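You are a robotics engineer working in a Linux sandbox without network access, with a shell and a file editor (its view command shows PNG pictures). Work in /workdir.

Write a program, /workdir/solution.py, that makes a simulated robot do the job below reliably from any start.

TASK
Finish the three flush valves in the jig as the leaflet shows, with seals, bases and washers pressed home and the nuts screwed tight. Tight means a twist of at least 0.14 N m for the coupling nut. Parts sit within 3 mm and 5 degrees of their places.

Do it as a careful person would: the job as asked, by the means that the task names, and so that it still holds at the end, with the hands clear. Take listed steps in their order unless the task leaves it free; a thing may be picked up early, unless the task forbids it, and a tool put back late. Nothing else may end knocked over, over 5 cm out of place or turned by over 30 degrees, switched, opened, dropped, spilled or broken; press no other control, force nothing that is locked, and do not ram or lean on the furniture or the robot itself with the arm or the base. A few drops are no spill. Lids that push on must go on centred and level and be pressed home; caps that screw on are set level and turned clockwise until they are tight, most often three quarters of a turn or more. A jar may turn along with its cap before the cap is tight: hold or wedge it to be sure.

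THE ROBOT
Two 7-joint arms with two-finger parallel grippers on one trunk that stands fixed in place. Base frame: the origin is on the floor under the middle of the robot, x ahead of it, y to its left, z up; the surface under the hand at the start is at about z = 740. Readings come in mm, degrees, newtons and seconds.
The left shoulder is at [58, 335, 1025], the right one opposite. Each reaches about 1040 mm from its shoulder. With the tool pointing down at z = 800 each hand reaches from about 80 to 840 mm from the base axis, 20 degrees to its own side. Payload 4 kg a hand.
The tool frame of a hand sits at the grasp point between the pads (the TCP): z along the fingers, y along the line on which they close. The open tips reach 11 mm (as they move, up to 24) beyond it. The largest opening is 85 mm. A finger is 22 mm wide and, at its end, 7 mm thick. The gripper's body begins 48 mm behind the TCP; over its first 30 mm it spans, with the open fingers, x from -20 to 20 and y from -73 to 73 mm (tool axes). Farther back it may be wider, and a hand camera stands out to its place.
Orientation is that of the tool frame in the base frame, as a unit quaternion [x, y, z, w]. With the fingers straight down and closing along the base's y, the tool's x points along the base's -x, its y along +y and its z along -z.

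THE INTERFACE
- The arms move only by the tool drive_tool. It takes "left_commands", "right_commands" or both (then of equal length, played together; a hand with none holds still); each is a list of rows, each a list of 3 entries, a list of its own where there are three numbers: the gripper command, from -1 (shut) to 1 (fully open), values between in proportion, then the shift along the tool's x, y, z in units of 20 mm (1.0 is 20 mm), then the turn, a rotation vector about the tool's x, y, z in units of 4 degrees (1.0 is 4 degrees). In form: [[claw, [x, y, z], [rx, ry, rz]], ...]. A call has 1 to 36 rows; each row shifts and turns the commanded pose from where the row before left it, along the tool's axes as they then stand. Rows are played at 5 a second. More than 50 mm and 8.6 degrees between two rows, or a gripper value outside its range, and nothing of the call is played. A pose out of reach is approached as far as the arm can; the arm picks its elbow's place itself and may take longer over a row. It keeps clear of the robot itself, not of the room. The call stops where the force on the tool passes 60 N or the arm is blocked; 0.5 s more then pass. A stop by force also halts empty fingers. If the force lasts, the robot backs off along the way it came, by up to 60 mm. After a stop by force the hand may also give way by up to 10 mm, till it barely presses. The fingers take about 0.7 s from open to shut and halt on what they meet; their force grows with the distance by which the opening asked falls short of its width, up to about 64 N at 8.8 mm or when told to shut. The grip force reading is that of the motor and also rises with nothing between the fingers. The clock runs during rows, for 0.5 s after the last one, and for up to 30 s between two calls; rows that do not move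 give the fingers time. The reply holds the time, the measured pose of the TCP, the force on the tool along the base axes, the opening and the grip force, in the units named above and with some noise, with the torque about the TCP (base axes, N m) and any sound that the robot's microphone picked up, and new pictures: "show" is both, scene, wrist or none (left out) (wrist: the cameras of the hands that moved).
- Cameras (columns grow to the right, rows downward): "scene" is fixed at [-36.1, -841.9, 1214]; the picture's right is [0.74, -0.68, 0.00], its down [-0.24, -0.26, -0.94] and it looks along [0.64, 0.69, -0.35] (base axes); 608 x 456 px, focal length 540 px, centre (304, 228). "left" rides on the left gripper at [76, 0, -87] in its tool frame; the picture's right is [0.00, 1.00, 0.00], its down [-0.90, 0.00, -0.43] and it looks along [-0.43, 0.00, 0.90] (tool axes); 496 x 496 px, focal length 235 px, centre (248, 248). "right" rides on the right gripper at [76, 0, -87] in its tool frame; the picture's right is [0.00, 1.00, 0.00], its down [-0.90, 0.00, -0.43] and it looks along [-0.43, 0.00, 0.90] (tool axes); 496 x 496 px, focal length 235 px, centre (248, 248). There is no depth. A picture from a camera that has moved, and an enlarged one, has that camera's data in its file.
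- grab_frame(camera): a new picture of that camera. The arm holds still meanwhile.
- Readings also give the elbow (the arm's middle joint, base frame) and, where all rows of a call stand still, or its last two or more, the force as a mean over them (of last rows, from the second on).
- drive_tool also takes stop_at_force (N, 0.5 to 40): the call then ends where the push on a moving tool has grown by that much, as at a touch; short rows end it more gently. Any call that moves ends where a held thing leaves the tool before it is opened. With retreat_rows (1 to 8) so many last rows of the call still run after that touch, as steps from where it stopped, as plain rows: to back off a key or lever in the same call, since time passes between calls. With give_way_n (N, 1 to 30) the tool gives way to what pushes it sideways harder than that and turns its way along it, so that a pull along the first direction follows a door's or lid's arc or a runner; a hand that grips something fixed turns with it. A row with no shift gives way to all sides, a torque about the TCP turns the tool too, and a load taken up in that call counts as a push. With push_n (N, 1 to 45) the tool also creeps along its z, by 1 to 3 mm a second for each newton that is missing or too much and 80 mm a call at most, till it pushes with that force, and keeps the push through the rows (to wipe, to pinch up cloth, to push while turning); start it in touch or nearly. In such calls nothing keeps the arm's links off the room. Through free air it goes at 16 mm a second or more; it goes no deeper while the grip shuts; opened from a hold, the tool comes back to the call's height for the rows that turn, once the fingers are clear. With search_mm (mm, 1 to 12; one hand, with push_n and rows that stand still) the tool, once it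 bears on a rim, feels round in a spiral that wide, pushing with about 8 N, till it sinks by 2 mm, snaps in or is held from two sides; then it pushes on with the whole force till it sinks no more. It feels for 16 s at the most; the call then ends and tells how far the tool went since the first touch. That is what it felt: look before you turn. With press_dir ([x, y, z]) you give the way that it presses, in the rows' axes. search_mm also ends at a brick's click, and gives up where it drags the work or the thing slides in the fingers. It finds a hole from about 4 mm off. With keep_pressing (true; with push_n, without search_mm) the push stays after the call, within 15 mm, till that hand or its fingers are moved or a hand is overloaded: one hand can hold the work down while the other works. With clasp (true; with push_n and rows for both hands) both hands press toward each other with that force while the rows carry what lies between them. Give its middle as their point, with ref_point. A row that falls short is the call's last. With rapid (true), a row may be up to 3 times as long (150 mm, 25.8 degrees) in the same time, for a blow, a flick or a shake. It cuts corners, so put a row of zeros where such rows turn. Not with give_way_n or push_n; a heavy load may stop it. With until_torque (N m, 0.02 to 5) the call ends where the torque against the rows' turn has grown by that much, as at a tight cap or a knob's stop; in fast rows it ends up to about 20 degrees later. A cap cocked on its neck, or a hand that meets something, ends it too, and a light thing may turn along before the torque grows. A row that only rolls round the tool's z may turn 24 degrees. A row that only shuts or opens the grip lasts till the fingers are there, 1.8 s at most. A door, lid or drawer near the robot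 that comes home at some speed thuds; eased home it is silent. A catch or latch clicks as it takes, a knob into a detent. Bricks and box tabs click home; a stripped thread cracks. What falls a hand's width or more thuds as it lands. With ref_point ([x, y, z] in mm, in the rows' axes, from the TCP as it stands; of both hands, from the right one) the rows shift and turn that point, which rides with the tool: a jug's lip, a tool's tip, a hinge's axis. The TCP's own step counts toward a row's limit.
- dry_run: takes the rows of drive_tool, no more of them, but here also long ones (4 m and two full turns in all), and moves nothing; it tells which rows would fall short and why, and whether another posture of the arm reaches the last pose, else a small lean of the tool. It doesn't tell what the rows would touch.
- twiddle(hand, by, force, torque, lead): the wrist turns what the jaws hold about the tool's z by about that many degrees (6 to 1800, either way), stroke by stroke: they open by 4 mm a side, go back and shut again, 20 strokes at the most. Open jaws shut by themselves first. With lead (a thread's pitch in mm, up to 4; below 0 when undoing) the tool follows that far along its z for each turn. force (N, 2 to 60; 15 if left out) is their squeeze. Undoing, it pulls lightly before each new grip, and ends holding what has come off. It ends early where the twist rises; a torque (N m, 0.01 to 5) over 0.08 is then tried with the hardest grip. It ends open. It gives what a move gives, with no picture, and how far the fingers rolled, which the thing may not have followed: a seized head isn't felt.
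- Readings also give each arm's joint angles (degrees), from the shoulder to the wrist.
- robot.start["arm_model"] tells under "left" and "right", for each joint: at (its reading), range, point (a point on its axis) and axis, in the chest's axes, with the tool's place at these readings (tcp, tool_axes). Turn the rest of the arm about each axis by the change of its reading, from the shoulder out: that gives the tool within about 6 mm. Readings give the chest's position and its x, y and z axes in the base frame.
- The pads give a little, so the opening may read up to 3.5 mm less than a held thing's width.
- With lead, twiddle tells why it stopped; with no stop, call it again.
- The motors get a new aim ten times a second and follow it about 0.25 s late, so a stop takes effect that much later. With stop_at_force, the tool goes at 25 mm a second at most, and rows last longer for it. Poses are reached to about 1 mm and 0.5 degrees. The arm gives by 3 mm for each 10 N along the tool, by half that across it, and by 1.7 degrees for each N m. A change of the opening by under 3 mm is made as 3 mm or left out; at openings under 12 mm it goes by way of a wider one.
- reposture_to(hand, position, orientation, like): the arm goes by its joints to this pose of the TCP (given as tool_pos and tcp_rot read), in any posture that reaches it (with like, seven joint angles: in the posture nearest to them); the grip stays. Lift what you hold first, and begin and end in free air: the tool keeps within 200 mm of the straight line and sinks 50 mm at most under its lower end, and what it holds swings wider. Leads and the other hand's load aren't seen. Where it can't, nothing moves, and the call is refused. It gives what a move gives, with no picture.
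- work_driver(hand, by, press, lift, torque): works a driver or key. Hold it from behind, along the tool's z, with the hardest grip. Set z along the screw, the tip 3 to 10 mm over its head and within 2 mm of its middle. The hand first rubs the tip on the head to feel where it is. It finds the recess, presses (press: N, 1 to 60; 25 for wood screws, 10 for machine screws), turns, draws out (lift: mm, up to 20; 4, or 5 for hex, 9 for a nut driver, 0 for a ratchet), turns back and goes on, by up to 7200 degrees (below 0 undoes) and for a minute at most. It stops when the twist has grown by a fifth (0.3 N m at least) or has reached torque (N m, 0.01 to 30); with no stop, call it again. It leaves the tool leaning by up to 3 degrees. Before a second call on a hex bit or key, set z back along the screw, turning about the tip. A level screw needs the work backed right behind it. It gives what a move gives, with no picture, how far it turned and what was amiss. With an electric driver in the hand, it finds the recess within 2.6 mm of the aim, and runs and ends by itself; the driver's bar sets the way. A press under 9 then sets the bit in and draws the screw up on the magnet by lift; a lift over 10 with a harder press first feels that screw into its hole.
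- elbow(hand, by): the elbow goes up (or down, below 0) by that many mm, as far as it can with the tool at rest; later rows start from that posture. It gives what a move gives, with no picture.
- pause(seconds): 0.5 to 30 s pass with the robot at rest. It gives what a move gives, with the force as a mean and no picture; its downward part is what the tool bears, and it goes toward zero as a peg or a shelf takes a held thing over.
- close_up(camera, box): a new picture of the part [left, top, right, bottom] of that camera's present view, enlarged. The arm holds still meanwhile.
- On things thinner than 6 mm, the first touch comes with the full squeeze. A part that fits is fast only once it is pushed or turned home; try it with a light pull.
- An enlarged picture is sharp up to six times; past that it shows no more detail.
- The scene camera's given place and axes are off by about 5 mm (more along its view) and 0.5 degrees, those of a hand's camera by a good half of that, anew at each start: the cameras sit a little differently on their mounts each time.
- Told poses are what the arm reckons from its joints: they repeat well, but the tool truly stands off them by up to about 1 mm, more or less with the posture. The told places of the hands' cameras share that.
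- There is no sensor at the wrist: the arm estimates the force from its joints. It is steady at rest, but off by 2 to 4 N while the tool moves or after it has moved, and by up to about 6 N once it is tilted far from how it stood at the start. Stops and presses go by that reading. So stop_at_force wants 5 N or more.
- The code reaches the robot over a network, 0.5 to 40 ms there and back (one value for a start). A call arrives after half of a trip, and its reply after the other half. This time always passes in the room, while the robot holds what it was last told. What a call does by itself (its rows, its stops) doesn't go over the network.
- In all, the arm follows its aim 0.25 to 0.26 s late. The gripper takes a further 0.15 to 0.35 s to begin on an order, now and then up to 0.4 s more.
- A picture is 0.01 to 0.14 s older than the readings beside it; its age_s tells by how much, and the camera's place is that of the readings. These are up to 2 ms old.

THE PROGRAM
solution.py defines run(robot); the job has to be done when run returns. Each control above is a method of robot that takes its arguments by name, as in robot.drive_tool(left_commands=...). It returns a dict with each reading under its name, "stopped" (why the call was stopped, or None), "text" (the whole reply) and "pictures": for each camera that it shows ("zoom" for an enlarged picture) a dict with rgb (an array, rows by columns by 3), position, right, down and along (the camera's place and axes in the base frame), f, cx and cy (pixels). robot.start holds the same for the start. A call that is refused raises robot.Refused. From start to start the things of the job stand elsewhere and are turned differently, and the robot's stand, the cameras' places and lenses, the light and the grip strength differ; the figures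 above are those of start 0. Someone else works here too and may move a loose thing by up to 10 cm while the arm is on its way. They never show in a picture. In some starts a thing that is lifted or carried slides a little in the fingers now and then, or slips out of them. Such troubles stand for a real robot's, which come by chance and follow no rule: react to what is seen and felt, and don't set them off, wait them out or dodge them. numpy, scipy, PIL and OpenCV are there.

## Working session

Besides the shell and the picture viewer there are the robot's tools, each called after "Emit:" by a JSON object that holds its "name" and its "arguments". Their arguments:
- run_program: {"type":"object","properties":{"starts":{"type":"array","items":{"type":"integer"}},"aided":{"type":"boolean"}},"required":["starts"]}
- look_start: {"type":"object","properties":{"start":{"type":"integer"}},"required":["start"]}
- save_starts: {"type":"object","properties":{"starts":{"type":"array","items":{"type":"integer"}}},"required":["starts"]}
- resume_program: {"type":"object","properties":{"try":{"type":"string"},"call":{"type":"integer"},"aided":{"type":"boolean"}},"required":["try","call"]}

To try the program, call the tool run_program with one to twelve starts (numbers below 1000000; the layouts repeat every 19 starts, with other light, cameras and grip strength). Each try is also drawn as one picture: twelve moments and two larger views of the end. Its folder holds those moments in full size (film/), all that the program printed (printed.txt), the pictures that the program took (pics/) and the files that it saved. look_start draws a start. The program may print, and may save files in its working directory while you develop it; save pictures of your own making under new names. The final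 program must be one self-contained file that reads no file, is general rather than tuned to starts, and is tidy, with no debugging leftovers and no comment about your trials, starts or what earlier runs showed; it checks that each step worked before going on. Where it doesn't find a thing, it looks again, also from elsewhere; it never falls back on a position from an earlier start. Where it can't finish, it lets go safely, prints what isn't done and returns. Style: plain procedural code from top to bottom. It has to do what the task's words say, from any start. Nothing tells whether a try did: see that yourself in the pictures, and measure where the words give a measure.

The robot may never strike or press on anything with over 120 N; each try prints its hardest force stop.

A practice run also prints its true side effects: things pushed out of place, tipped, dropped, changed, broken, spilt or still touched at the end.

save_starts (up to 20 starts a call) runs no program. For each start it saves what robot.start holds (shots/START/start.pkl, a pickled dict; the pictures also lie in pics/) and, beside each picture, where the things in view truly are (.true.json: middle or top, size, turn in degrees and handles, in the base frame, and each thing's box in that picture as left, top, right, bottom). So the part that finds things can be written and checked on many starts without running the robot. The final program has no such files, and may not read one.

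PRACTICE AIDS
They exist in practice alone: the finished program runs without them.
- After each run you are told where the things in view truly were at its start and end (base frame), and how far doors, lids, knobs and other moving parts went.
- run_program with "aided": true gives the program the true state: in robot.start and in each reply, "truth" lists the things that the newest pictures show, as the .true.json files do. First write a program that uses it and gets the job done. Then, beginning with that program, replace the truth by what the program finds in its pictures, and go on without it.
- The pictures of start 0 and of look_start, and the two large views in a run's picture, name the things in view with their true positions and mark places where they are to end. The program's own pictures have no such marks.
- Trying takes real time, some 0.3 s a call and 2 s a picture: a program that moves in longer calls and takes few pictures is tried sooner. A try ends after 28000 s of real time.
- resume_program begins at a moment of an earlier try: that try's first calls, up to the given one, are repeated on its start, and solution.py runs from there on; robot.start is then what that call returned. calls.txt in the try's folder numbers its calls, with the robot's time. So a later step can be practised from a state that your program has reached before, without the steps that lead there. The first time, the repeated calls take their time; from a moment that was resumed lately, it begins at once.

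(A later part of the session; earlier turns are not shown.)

View /workdir/tmp/m_scene0.png

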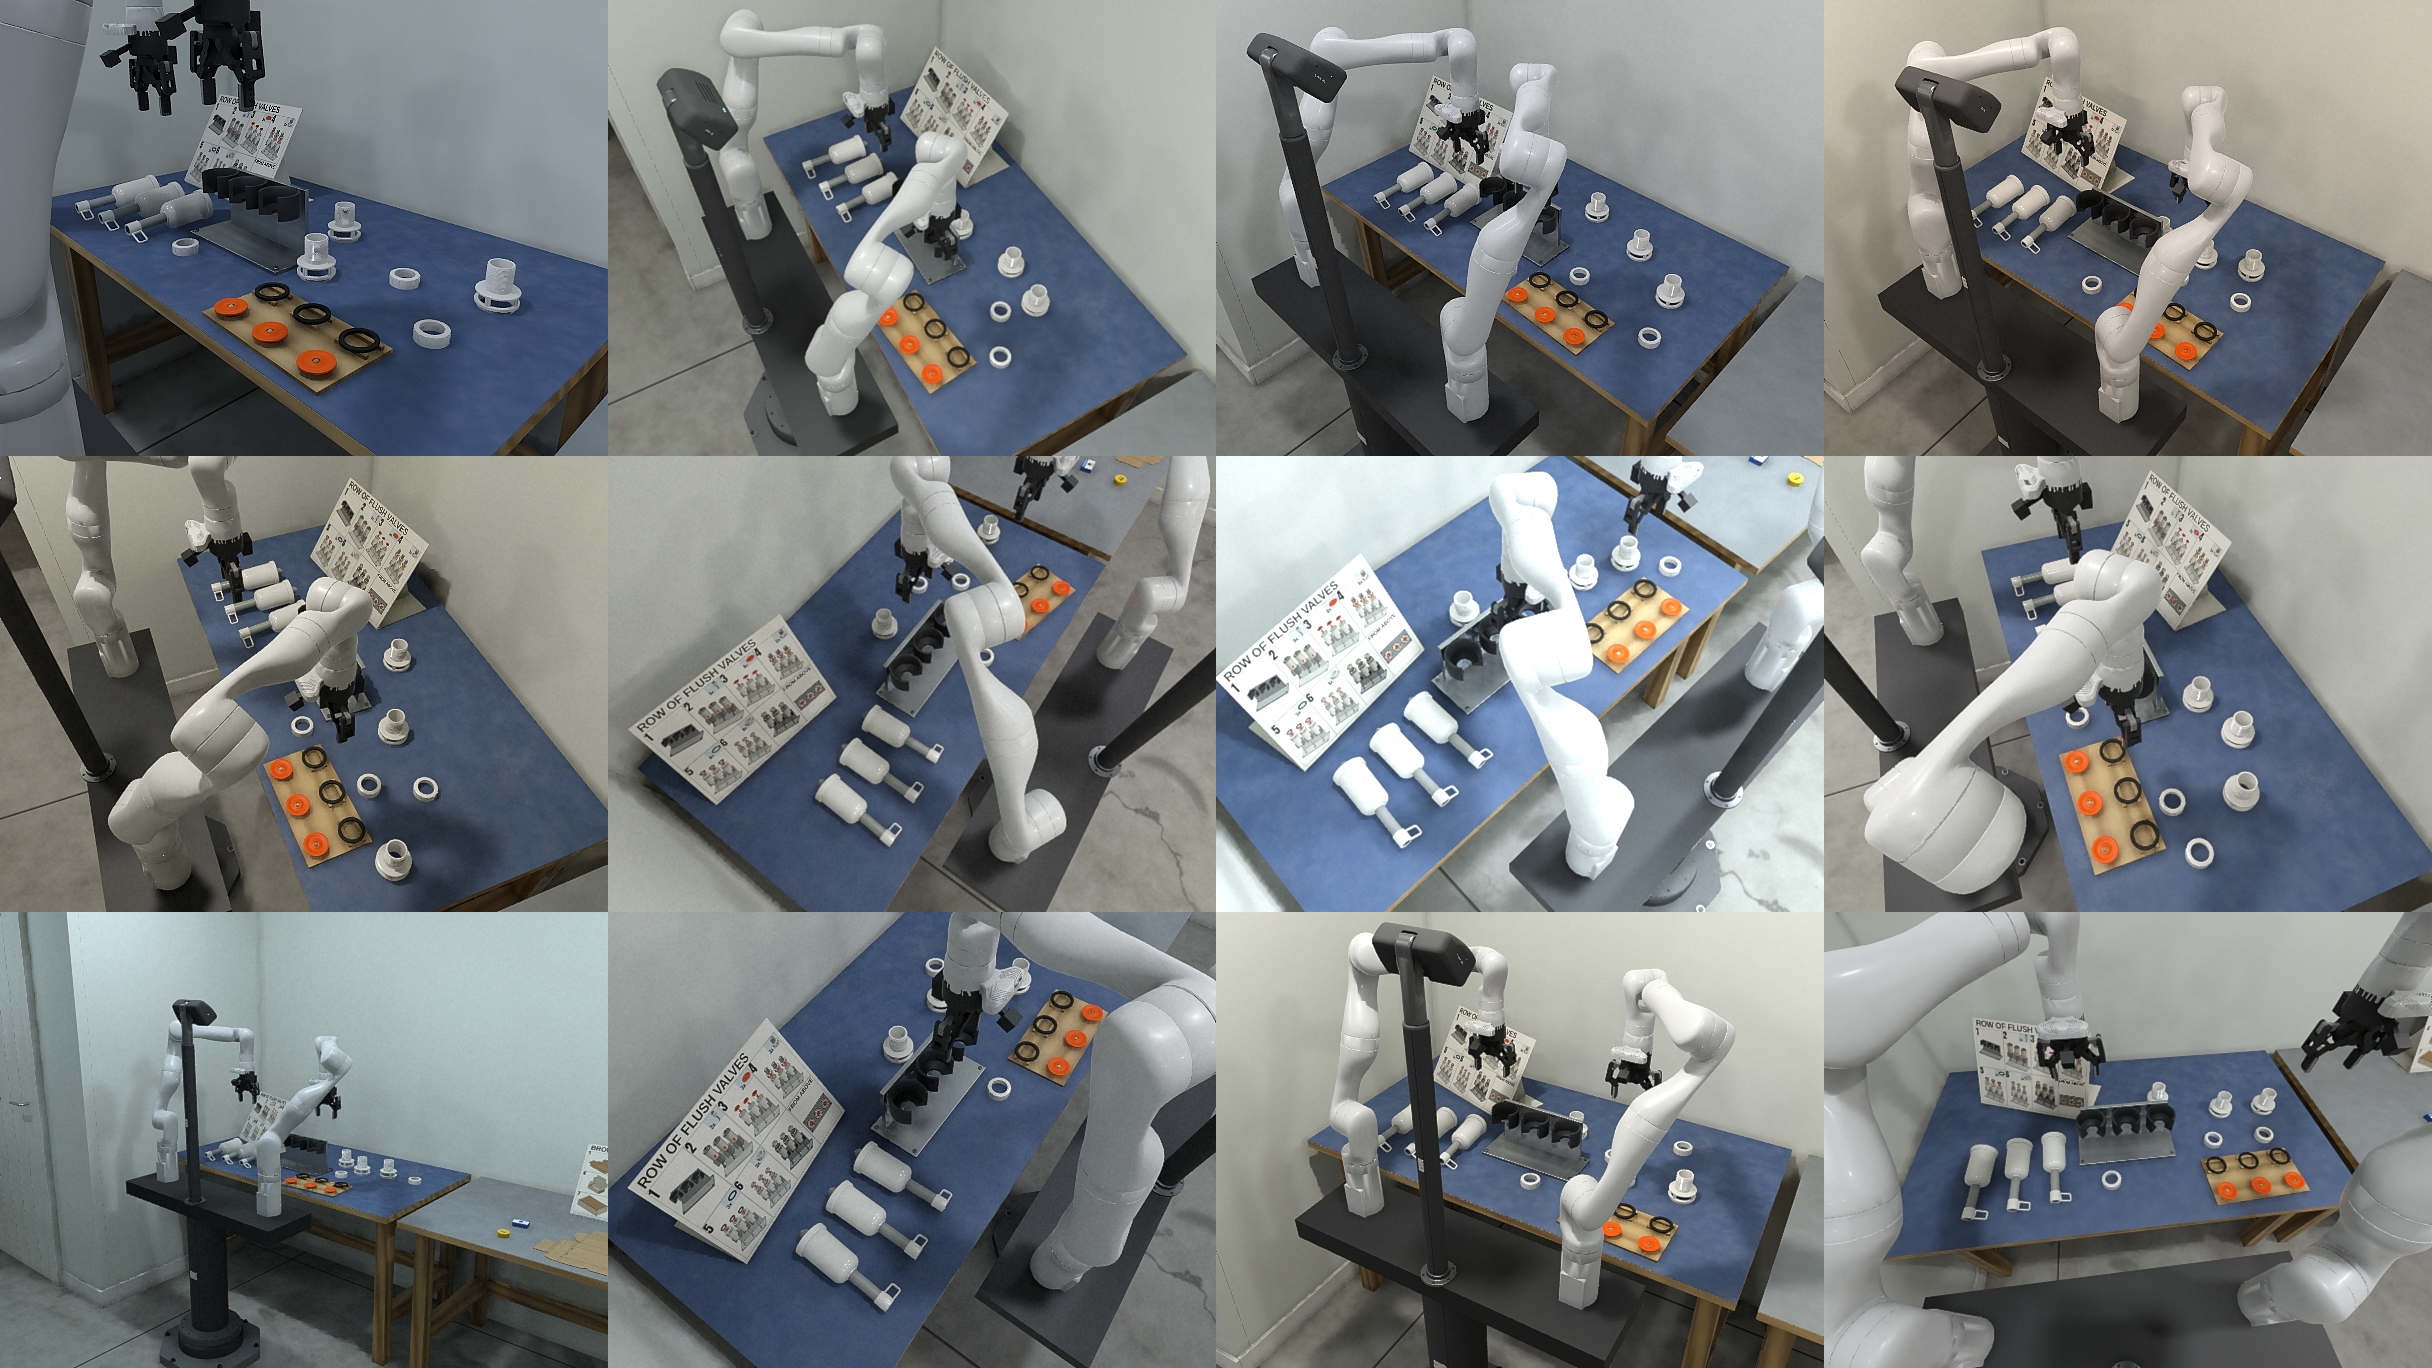

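```bash
cd /workdir; cat > solution.py <<'E'
def run(robot):
    for box in [(0,100,250,360),(20,210,110,300),(60,170,150,260),(95,135,185,225),(130,100,220,190),(60,260,150,350),(100,225,190,315),(130,195,220,285),(160,160,250,250),(180,220,350,400),(250,110,370,250)]:
        r=robot.close_up(camera='scene',box=list(box))
        print(r['text']); print({k:(v.shape if k=='rgb' else v) for k,v in r['pictures']['zoom'].items()})
E
```

```text
(no output)
```

Emit:
{"name": "run_program", "arguments": {"starts": [9]}}

```text
start 9: the program ran to its end; ended at 0 s after 11 calls; force stops 0; side effects: none; picture: runs/003_start9/film.png
truly, at the start (base frame, mm): unsealed flush valve middle [449.0, 585.0, 776.0], turned -91.0 degrees; unsealed flush valve middle [461.0, 474.0, 776.0], turned -88.0 degrees; unsealed flush valve middle [473.0, 363.0, 776.0], turned -85.0 degrees; orange seal middle [287.0, -132.0, 761.0], turned -88.0 degrees; valve base middle [656.0, 59.0, 782.0], turned -107.0 degrees; rubber washer middle [377.0, -128.0, 759.0], turned -88.0 degrees; coupling nut middle [379.0, 10.0, 750.0], turned -27.0 degrees; orange seal middle [291.0, -240.0, 761.0], turned -88.0 degrees; valve base middle [661.0, -149.0, 782.0], turned 125.0 degrees; rubber washer middle [381.0, -236.0, 759.0], turned -88.0 degrees; coupling nut middle [544.0, -94.0, 750.0], turned -63.0 degrees; orange seal middle [295.0, -347.0, 761.0], turned -88.0 degrees; valve base middle [523.0, -331.0, 782.0], turned -22.0 degrees; rubber washer middle [384.0, -344.0, 759.0], turned -88.0 degrees; coupling nut middle [747.0, -252.0, 750.0], turned 6.0 degrees; seal board middle [336.0, -238.0, 752.0], turned -88.0 degrees
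truly, at the end (base frame, mm): unsealed flush valve middle [449.0, 585.0, 776.0], turned -91.0 degrees; unsealed flush valve middle [461.0, 474.0, 776.0], turned -88.0 degrees; unsealed flush valve middle [473.0, 363.0, 776.0], turned -85.0 degrees; orange seal middle [287.0, -132.0, 761.0], turned -88.0 degrees; valve base middle [656.0, 59.0, 782.0], turned -107.0 degrees; rubber washer middle [377.0, -128.0, 759.0], turned -88.0 degrees; coupling nut middle [379.0, 10.0, 750.0], turned -27.0 degrees; orange seal middle [291.0, -240.0, 761.0], turned -88.0 degrees; valve base middle [661.0, -149.0, 782.0], turned 125.0 degrees; rubber washer middle [381.0, -236.0, 759.0], turned -88.0 degrees; coupling nut middle [544.0, -94.0, 750.0], turned -63.0 degrees; orange seal middle [295.0, -347.0, 761.0], turned -88.0 degrees; valve base middle [523.0, -331.0, 782.0], turned -22.0 degrees; rubber washer middle [384.0, -344.0, 759.0], turned -88.0 degrees; coupling nut middle [747.0, -252.0, 750.0], turned 6.0 degrees; seal board middle [336.0, -238.0, 752.0], turned -88.0 degrees
: 2474.4, 'cx': 1312.3, 'cy': 293.9, 'age_s': 0.116, 'rgb': (456, 608, 3)}
5.07 times; it has an f, cx and cy of its own
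{'position': array([ 161. ,  706.3, 1782.6]), 'right': array([-0.8187, -0.5743,  0.    ]), 'down': array([-0.506 ,  0.7213, -0.4729]), 'along': array([ 0.2716, -0.3872, -0.8811]), 'f': 2474.4, 'cx': 1134.9, 'cy': 471.2, 'age_s': 0.136, 'rgb': (456, 608, 3)}
5.07 times; it has an f, cx and cy of its own
{'position': array([ 161. ,  706.3, 1782.6]), 'right': array([-0.8187, -0.5743,  0.    ]), 'down': array([-0.506 ,  0.7213, -0.4729]), 'along': array([ 0.2716, -0.3872, -0.8811]), 'f': 2474.4, 'cx': 957.6, 'cy': 648.5, 'age_s': 0.133, 'rgb': (456, 608, 3)}
5.07 times; it has an f, cx and cy of its own
{'position': array([ 161. ,  706.3, 1782.6]), 'right': array([-0.8187, -0.5743,  0.    ]), 'down': array([-0.506 ,  0.7213, -0.4729]), 'along': array([ 0.2716, -0.3872, -0.8811]), 'f': 2474.4, 'cx': 1312.3, 'cy': -162.1, 'age_s': 0.13, 'rgb': (456, 608, 3)}
5.07 times; it has an f, cx and cy of its own
{'position': array([ 161. ,  706.3, 1782.6]), 'right': array([-0.8187, -0.5743,  0.    ]), 'down': array([-0.506 ,  0.7213, -0.4729]), 'along': array([ 0.2716, -0.3872, -0.8811]), 'f': 2474.4, 'cx': 1109.6, 'cy': 15.2, 'age_s': 0.117, 'rgb': (456, 608, 3)}
5.07 times; it has an f, cx and cy of its own
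{'position': array([ 161. ,  706.3, 1782.6]), 'right': array([-0.8187, -0.5743,  0.    ]), 'down': array([-0.506 ,  0.7213, -0.4729]), 'along': array([ 0.2716, -0.3872, -0.8811]), 'f': 2474.4, 'cx': 957.6, 'cy': 167.2, 'age_s': 0.137, 'rgb': (456, 608, 3)}
5.07 times; it has an f, cx and cy of its own
{'position': array([ 161. ,  706.3, 1782.6]), 'right': array([-0.8187, -0.5743,  0.    ]), 'down': array([-0.506 ,  0.7213, -0.4729]), 'along': array([ 0.2716, -0.3872, -0.8811]), 'f': 2474.4, 'cx': 805.6, 'cy': 344.5, 'age_s': 0.134, 'rgb': (456, 608, 3)}
2.53 times; it has an f, cx and cy of its own
{'position': array([ 161. ,  706.3, 1782.6]), 'right': array([-0.8187, -0.5743,  0.    ]), 'down': array([-0.506 ,  0.7213, -0.4729]), 'along': array([ 0.2716, -0.3872, -0.8811]), 'f': 1237.2, 'cx': 402.8, 'cy': 20.3, 'age_s': 0.111, 'rgb': (456, 608, 3)}
3.26 times; it has an f, cx and cy of its own
{'position': array([ 161. ,  706.3, 1782.6]), 'right': array([-0.8187, -0.5743,  0.    ]), 'down': array([-0.506 ,  0.7213, -0.4729]), 'along': array([ 0.2716, -0.3872, -0.8811]), 'f': 1590.7, 'cx': 284.5, 'cy': 384.3, 'age_s': 0.107, 'rgb': (456, 608, 3)}
```

```bash
cd /workdir; ls -R runs/003_start9; cat runs/003_start9/calls.txt; cat > mont.py <<'E'
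import sys,numpy as np
from PIL import Image, ImageDraw
def mont(files,out,cols=3,scale=1.0):
    ims=[Image.open(f).convert('RGB') for f in files]
    w=max(i.width for i in ims);h=max(i.height for i in ims)
    rows=(len(ims)+cols-1)//cols
    M=Image.new('RGB',(w*cols,h*rows))
    d=ImageDraw.Draw(M)
    for k,(i,f) in enumerate(zip(ims,files)):
        M.paste(i,((k%cols)*w,(k//cols)*h)); d.text(((k%cols)*w+3,(k//cols)*h+3),f.split('/')[-1],fill=(255,255,0))
    if scale!=1: M=M.resize((int(M.width*scale),int(M.height*scale)),Image.LANCZOS)
    M.save(out)
if __name__=='__main__':
    mont(sys.argv[3:],'/workdir/tmp/m.png',int(sys.argv[1]),float(sys.argv[2]))
E
python3 mont.py 3 1 runs/003_start9/pics/*zoom*.png
```

```text
runs/003_start9:
calls.txt
film
film.png
pics
printed.txt
solution.py

runs/003_start9/film:
00_0s.png
01_0s.png
02_0s.png
03_0s.png
04_0s.png
05_0s.png
06_0s.png
07_0s.png
08_0s.png
09_0s.png
10_0s.png
11_0s.png

runs/003_start9/pics:
000_left.json
000_left.png
000_right.json
000_right.png
000_scene.json
000_scene.png
001_zoom.json
001_zoom.png
002_zoom.json
002_zoom.png
003_zoom.json
003_zoom.png
004_zoom.json
004_zoom.png
005_zoom.json
005_zoom.png
006_zoom.json
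006_zoom.png
007_zoom.json
007_zoom.png
008_zoom.json
008_zoom.png
009_zoom.json
009_zoom.png
010_zoom.json
010_zoom.png
011_zoom.json
011_zoom.png
1 0.0 s close_up
2 0.1 s close_up
3 0.1 s close_up
4 0.1 s close_up
5 0.1 s close_up
6 0.2 s close_up
7 0.2 s close_up
8 0.2 s close_up
9 0.2 s close_up
10 0.2 s close_up
11 0.3 s close_up
```

View /workdir/tmp/m.png

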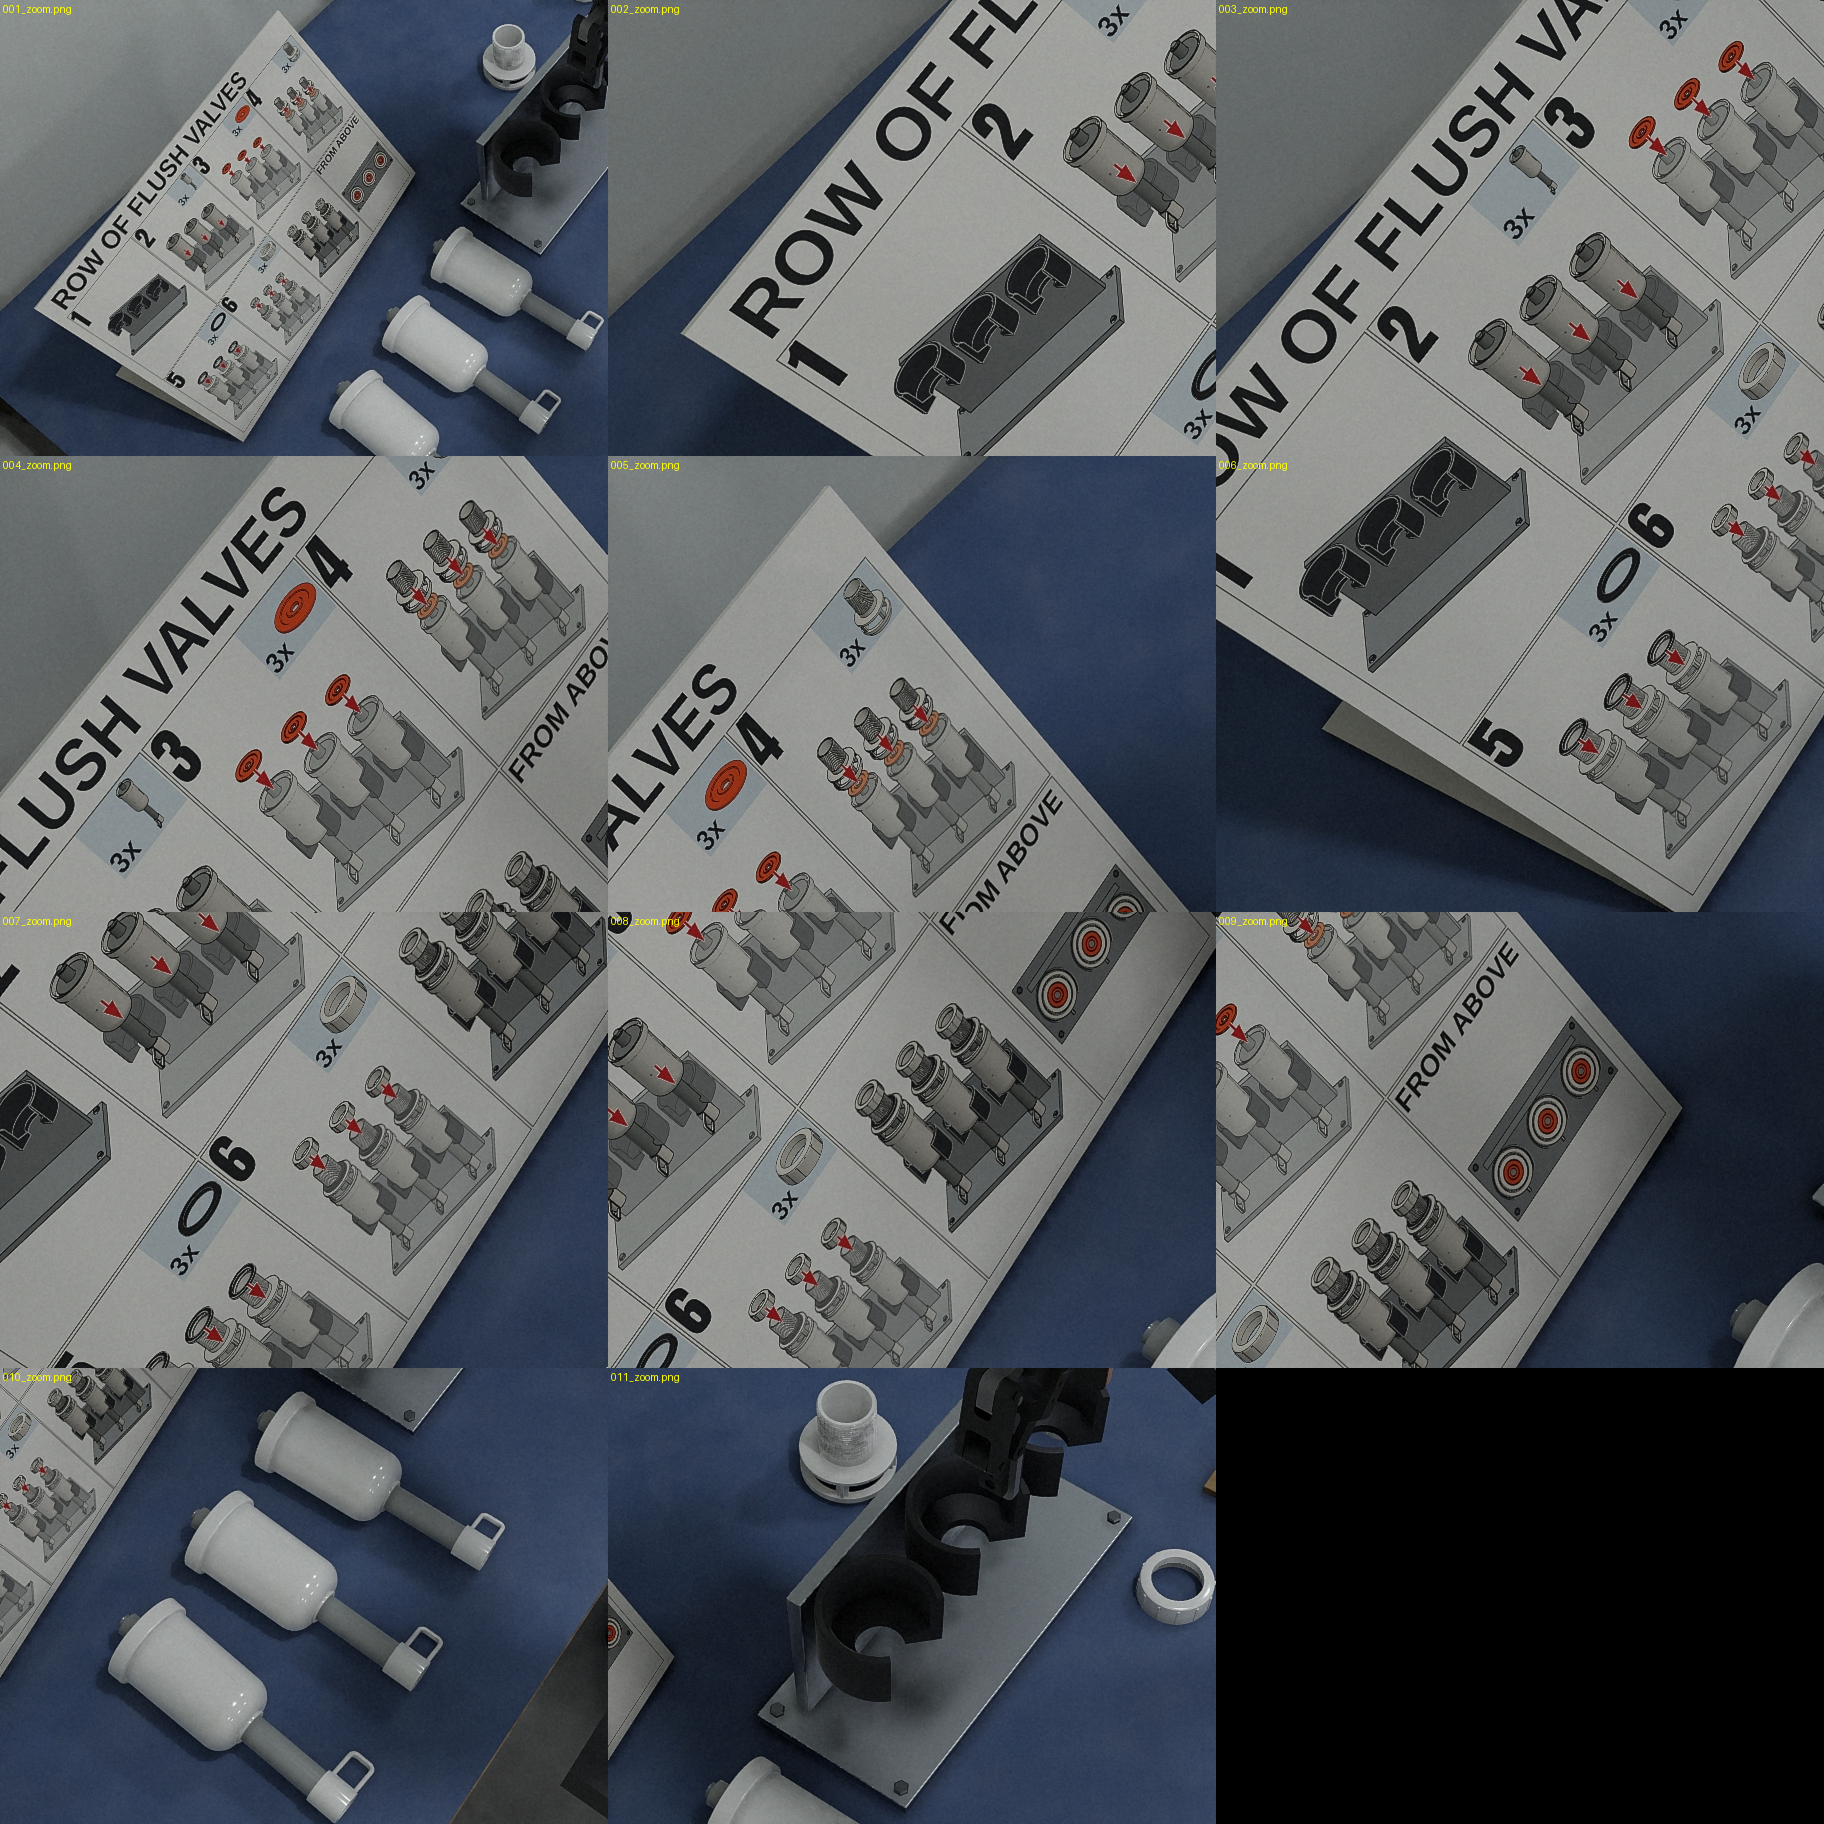

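```bash
cd /workdir; cat > lib0.py <<'E'
import numpy as np
from scipy.spatial.transform import Rotation as Rot
np.set_printoptions(precision=2,suppress=True,linewidth=160)
class S: pass
DOWN=np.array([[-1.,0,0],[0,1,0],[0,0,-1]])
def rz(d): return Rot.from_euler('z',d,degrees=True).as_matrix()
def ry(d): return Rot.from_euler('y',d,degrees=True).as_matrix()
def rx(d): return Rot.from_euler('x',d,degrees=True).as_matrix()
def init(robot):
    S.robot=robot; S.last=dict(robot.start)
    S.claw={h:(1.0 if robot.start[h+'_width']>80 else -1.0) for h in ('left','right')}
def note(r):
    S.last.update(r); return r
def pose(h):
    return np.array(S.last[h+'_tool_pos'],float), Rot.from_quat(S.last[h+'_tcp_rot']).as_matrix()
def claw(w): return float(np.clip(w/42.5-1,-1,1))
def rows_to(p0,R0,p1,R1,c,step=40,turn=8):
    rv=Rot.from_matrix(R0.T@R1).as_rotvec()
    n=int(max(1,np.ceil(np.linalg.norm(p1-p0)/step),np.ceil(np.degrees(np.linalg.norm(rv))/turn)))
    rows=[];R=R0
    for i in range(n):
        rows.append([c,(R.T@(p1-p0)/n/20).tolist(),(np.degrees(rv)/n/4).tolist()])
        R=R@Rot.from_rotvec(rv/n).as_matrix()
    return rows
def state(h,tag=''):
    L=S.last
    p,R=pose(h)
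    print(f"[{tag}] t={L['t']} {h} p={p} z={R[:,2]} x={R[:,0]} F={L[h+'_ft_force']} T={L[h+'_torque']} w={L[h+'_width']} gf={L[h+'_finger_force']} q={L[h+'_joint angles']} stop={L['stopped']}")
def extra(r):
    ls=[l for l in r['text'].split('\n') if not l.startswith(('left_','right_','chest','t:'))]
    if ls: print('   >>',' | '.join(ls))
def drive(h,rows,**kw):
    for i in range(0,len(rows),36):
        r=note(S.robot.drive_tool(**{h+'_commands':rows[i:i+36]},**kw))
        extra(r)
        if r['stopped']: break
    return r
def move(h,p=None,R=None,w=None,step=40,turn=8,tag='move',**kw):
    p0,R0=pose(h)
    if w is not None: S.claw[h]=claw(w)
    p=p0 if p is None else np.array(p,float); R=R0 if R is None else R
    r=drive(h,rows_to(p0,R0,p,R,S.claw[h],step,turn),**kw)
    state(h,tag); print('     err',pose(h)[0]-p,np.degrees(Rot.from_matrix(pose(h)[1]@R.T).as_rotvec()))
    return r
def grip(h,w,n=1):
    S.claw[h]=claw(w)
    r=drive(h,[[S.claw[h],[0,0,0],[0,0,0]]]*n); state(h,'grip'); return r
def snap(c): return S.robot.grab_frame(camera=c)['pictures'][c]
def zoom(c,box): return S.robot.close_up(camera=c,box=[int(b) for b in box])['pictures']['zoom']
def proj(pic,P):
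    d=np.asarray(P,float)-pic['position']
    z=d@pic['along']
    return np.stack([pic['cx']+pic['f']*(d@pic['right'])/z,pic['cy']+pic['f']*(d@pic['down'])/z],-1)
def cam(h):
    if h=='scene': return S.robot.start['pictures']['scene']
    p,R=pose(h)
    return dict(position=p+R@[76,0,-87],right=R@[0,1,0],down=R@[-.902,0,-.432],along=R@[-.432,0,.902],f=235.2,cx=248,cy=248)
def zoom_at(h,P,rad):
    c=cam(h); u,v=proj(c,P); s=rad*c['f']/((np.array(P)-c['position'])@c['along'])
    s=max(s,41); W,H=(608,456) if h=='scene' else (496,496)
    u=np.clip(u,s,W-s);v=np.clip(v,s,H-s)
    return zoom(h,[u-s,v-s,u+s,v+s])
E
cat > mk.sh <<'E'
#!/bin/bash
cat lib0.py "$@" > solution.py
E
chmod +x mk.sh
cat > e1.py <<'E'
def run(robot):
    init(robot)
    move('left',[560,400,1050],ry(-55)@DOWN)
    snap('left')
    for u in (150,250,350):
        for v in (130,210):
            zoom('left',[u-55,v-55,u+55,v+55])
    move('right',[560,-130,900],ry(-20)@DOWN)
    snap('right')
    zoom_at('right',[655,-130,782],60)
    move('right',[450,-260,880],DOWN)
    snap('right')
    zoom_at('right',[430,-258,761],45)
    zoom_at('right',[520,-260,761],45)
    move('right',[630,-425,860],DOWN)
    zoom_at('right',[627,-425,750],45)
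    move('right',[800,-440,920],DOWN)
    zoom_at('right',[805,-440,780],55)
E
./mk.sh e1.py
```

```text
(no output)
```

Emit:
{"name": "run_program", "arguments": {"starts": [0]}}

```text
start 0: the program ran to its end; ended at 12 s after 19 calls; force stops 0; side effects: none; picture: runs/004_start0/film.png
truly, at the start (base frame, mm): unsealed flush valve middle [599.0, 535.0, 776.0], turned -91.0 degrees; unsealed flush valve middle [611.0, 424.0, 776.0], turned -88.0 degrees; unsealed flush valve middle [623.0, 313.0, 776.0], turned -85.0 degrees; orange seal middle [432.0, -150.0, 761.0], turned -91.0 degrees; valve base middle [846.0, -28.0, 782.0], turned 122.0 degrees; rubber washer middle [522.0, -152.0, 759.0], turned -91.0 degrees; coupling nut middle [529.0, 158.0, 750.0], turned 70.0 degrees; orange seal middle [430.0, -258.0, 761.0], turned -91.0 degrees; valve base middle [655.0, -130.0, 782.0], turned 51.0 degrees; rubber washer middle [520.0, -260.0, 759.0], turned -91.0 degrees; coupling nut middle [758.0, -272.0, 750.0], turned -45.0 degrees; orange seal middle [427.0, -366.0, 761.0], turned -91.0 degrees; valve base middle [805.0, -440.0, 782.0], turned -133.0 degrees; rubber washer middle [517.0, -368.0, 759.0], turned -91.0 degrees; coupling nut middle [627.0, -425.0, 750.0], turned -103.0 degrees; unsealed valve stem middle [611.0, 312.0, 775.0], slid to -0.0 (shut 0.0, open -32.0)
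truly, at the end (base frame, mm): unsealed flush valve middle [599.0, 535.0, 776.0], turned -91.0 degrees; unsealed flush valve middle [611.0, 424.0, 776.0], turned -88.0 degrees; unsealed flush valve middle [623.0, 313.0, 776.0], turned -85.0 degrees; orange seal middle [432.0, -150.0, 761.0], turned -91.0 degrees; valve base middle [846.0, -28.0, 782.0], turned 122.0 degrees; rubber washer middle [522.0, -152.0, 759.0], turned -91.0 degrees; coupling nut middle [529.0, 158.0, 750.0], turned 70.0 degrees; orange seal middle [430.0, -258.0, 761.0], turned -91.0 degrees; valve base middle [655.0, -130.0, 782.0], turned 51.0 degrees; rubber washer middle [520.0, -260.0, 759.0], turned -91.0 degrees; coupling nut middle [758.0, -272.0, 750.0], turned -45.0 degrees; orange seal middle [427.0, -366.0, 761.0], turned -91.0 degrees; valve base middle [805.0, -440.0, 782.0], turned -133.0 degrees; rubber washer middle [517.0, -368.0, 759.0], turned -91.0 degrees; coupling nut middle [627.0, -425.0, 750.0], turned -103.0 degrees; seal board middle [475.0, -259.0, 752.0], turned -91.0 degrees
truly, parts that move: unsealed valve stem slides from 0 (shut) to -32 (open) mm: -0 at the start, -0 to -0 on the way, -0 at the end
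   >> left joints allow a turn about the tool's z of: [40.0, -360.0]
[move] t=2.5 left p=[ 560.1  399.6 1049.5] z=[ 0.82 -0.   -0.57] x=[-0.57  0.   -0.82] F=[-2.3, 1.7, 2.2] T=[-0.09, 0.22, -0.16] w=85.2 gf=0.0 q=[-64.6, 8.5, -52.8, 128.6, 39.8, -9.7, 153.3] stop=None
     err [ 0.1 -0.4 -0.5] [ 0.   -0.13 -0.26]
   >> right joints allow a turn about the tool's z of: [360.0, -70.0]
[move] t=4.7 right p=[ 559.9 -129.3  900. ] z=[ 0.34  0.   -0.94] x=[-0.94  0.   -0.34] F=[-1.4, 0.6, 1.5] T=[-0.04, -0.2, -0.06] w=85.2 gf=0.1 q=[3.0, 33.8, -35.5, 100.5, 45.8, 41.9, 116.5] stop=None
     err [-0.1  0.7  0. ] [ 0.25  0.19 -0.07]
   >> right joints allow a turn about the tool's z of: [360.0, -70.0]
[move] t=7.0 right p=[ 450.7 -260.1  880.3] z=[ 0.01  0.   -1.  ] x=[-1.   -0.   -0.01] F=[-0.8, 0.8, -0.1] T=[-0.06, -0.23, -0.17] w=85.2 gf=0.2 q=[-22.4, 32.1, -46.6, 109.3, 29.9, 51.1, 141.0] stop=None
     err [ 0.7 -0.1  0.3] [ 0.   -0.34  0.23]
   >> right joints allow a turn about the tool's z of: [360.0, -20.0]
[move] t=9.1 right p=[ 629.3 -426.6  859.7] z=[-0. -0. -1.] x=[-1.  0. -0.] F=[-2.3, 1.5, 1.5] T=[-0.31, -0.32, -0.14] w=85.2 gf=0.0 q=[-29.4, 52.6, -41.6, 71.8, 34.9, 68.1, 166.3] stop=None
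     err [-0.7 -1.6 -0.3] [-0.23  0.   -0.23]
   >> right hand out of reach, approached as far as the arm can: row 4 (row 4: joint 7 at its end (1 is at the shoulder); short by 20.0 mm and 0.0 degrees) | right joints allow a turn about the tool's z of: [350.0, 0.0]
[move] t=12.1 right p=[ 746.7 -435.6  901.7] z=[-0. -0. -1.] x=[-1.  0. -0.] F=[0.7, -0.7, 0.0] T=[0.15, 0.02, 0.0] w=85.2 gf=0.0 q=[-17.8, 74.5, -82.3, 22.5, 77.0, 101.4, 174.9] stop=None
     err [-53.3   4.4 -18.3] [-0.11  0.   -0.11]
```

```bash
cd /workdir; ls runs/004_start0/pics/*.png; python3 mont.py 3 1 $(ls runs/004_start0/pics/*.png | tail -n +4 | head -7)
```

```text
runs/004_start0/pics/000_left.png
runs/004_start0/pics/000_right.png
runs/004_start0/pics/000_scene.png
runs/004_start0/pics/002_left.png
runs/004_start0/pics/003_zoom.png
runs/004_start0/pics/004_zoom.png
runs/004_start0/pics/005_zoom.png
runs/004_start0/pics/006_zoom.png
runs/004_start0/pics/007_zoom.png
runs/004_start0/pics/008_zoom.png
runs/004_start0/pics/010_right.png
runs/004_start0/pics/011_zoom.png
runs/004_start0/pics/014_right.png
runs/004_start0/pics/015_zoom.png
runs/004_start0/pics/016_zoom.png
runs/004_start0/pics/018_zoom.png
runs/004_start0/pics/021_zoom.png
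```

View /workdir/tmp/m.png

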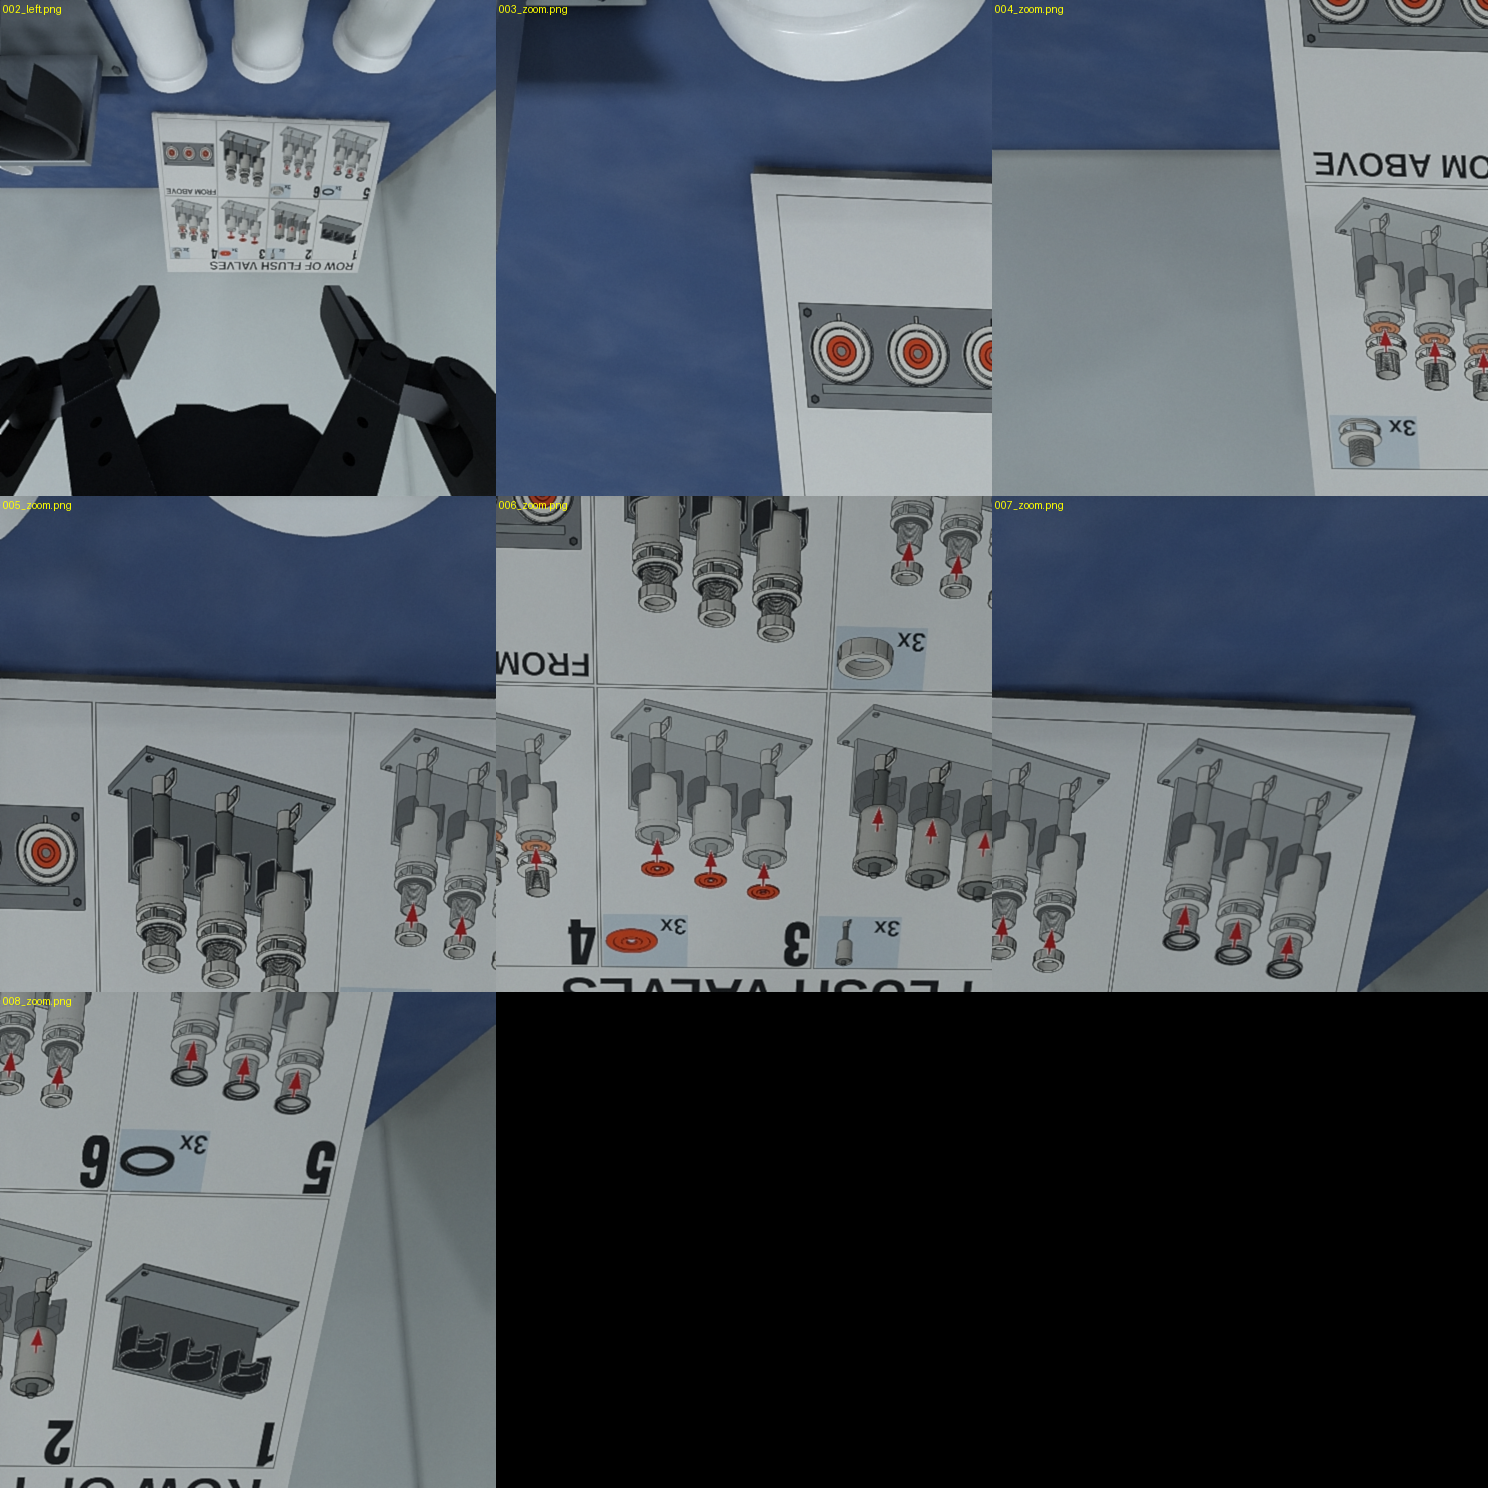

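```bash
cd /workdir; python3 mont.py 3 1 $(ls runs/004_start0/pics/*.png | tail -n 7 | grep -v 010_)
```

```text
(no output)
```

View /workdir/tmp/m.png

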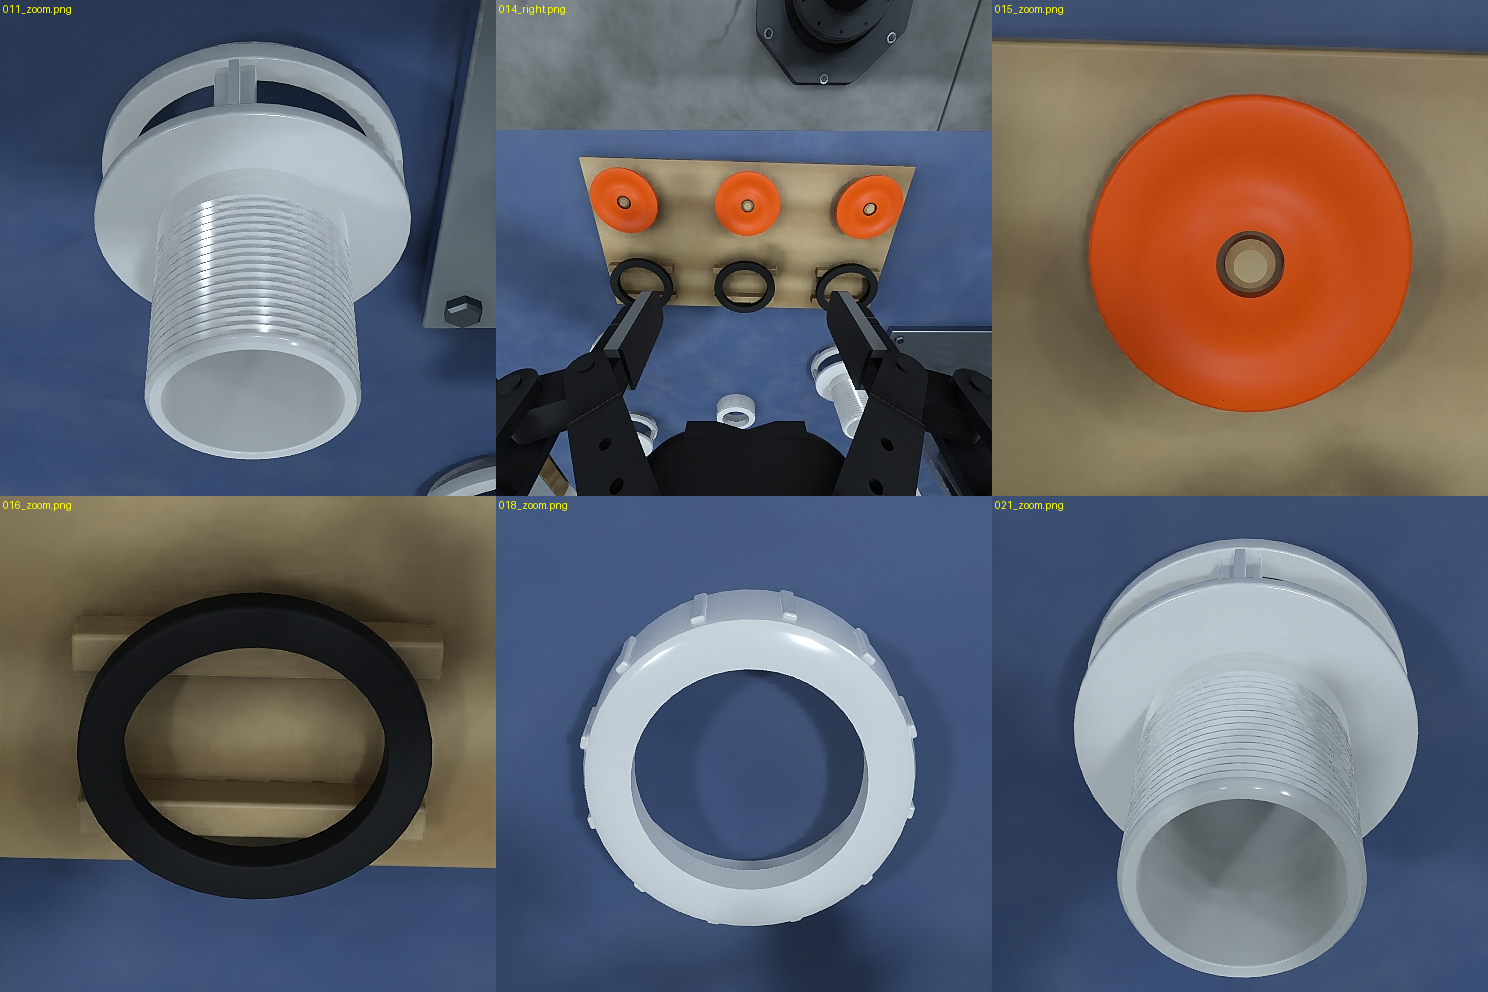

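```bash
cd /workdir; cat > e2.py <<'E'
def run(robot):
    init(robot)
    move('right',[400,-400,1100],DOWN)
    move('left',[560,30,1000],DOWN)
    snap('left')
    zoom_at('left',[500,30,860],150)
    for y in (-65,30,125): zoom_at('left',[500,y,860],60)
    move('left',[500,263,900],DOWN)
    snap('left')
    zoom_at('left',[430,263,776],130)
    zoom_at('left',[520,263,776],50)
    zoom_at('left',[340,263,776],50)
    move('left',[640,263,900],ry(35)@DOWN)
    snap('left')
    zoom_at('left',[530,263,776],50)
    move('left',[400,30,950],ry(-45)@DOWN)
    snap('left')
    zoom_at('left',[500,30,820],160)
    zoom_at('left',[500,30,840],70)
E
./mk.sh e2.py
```

```text
(no output)
```

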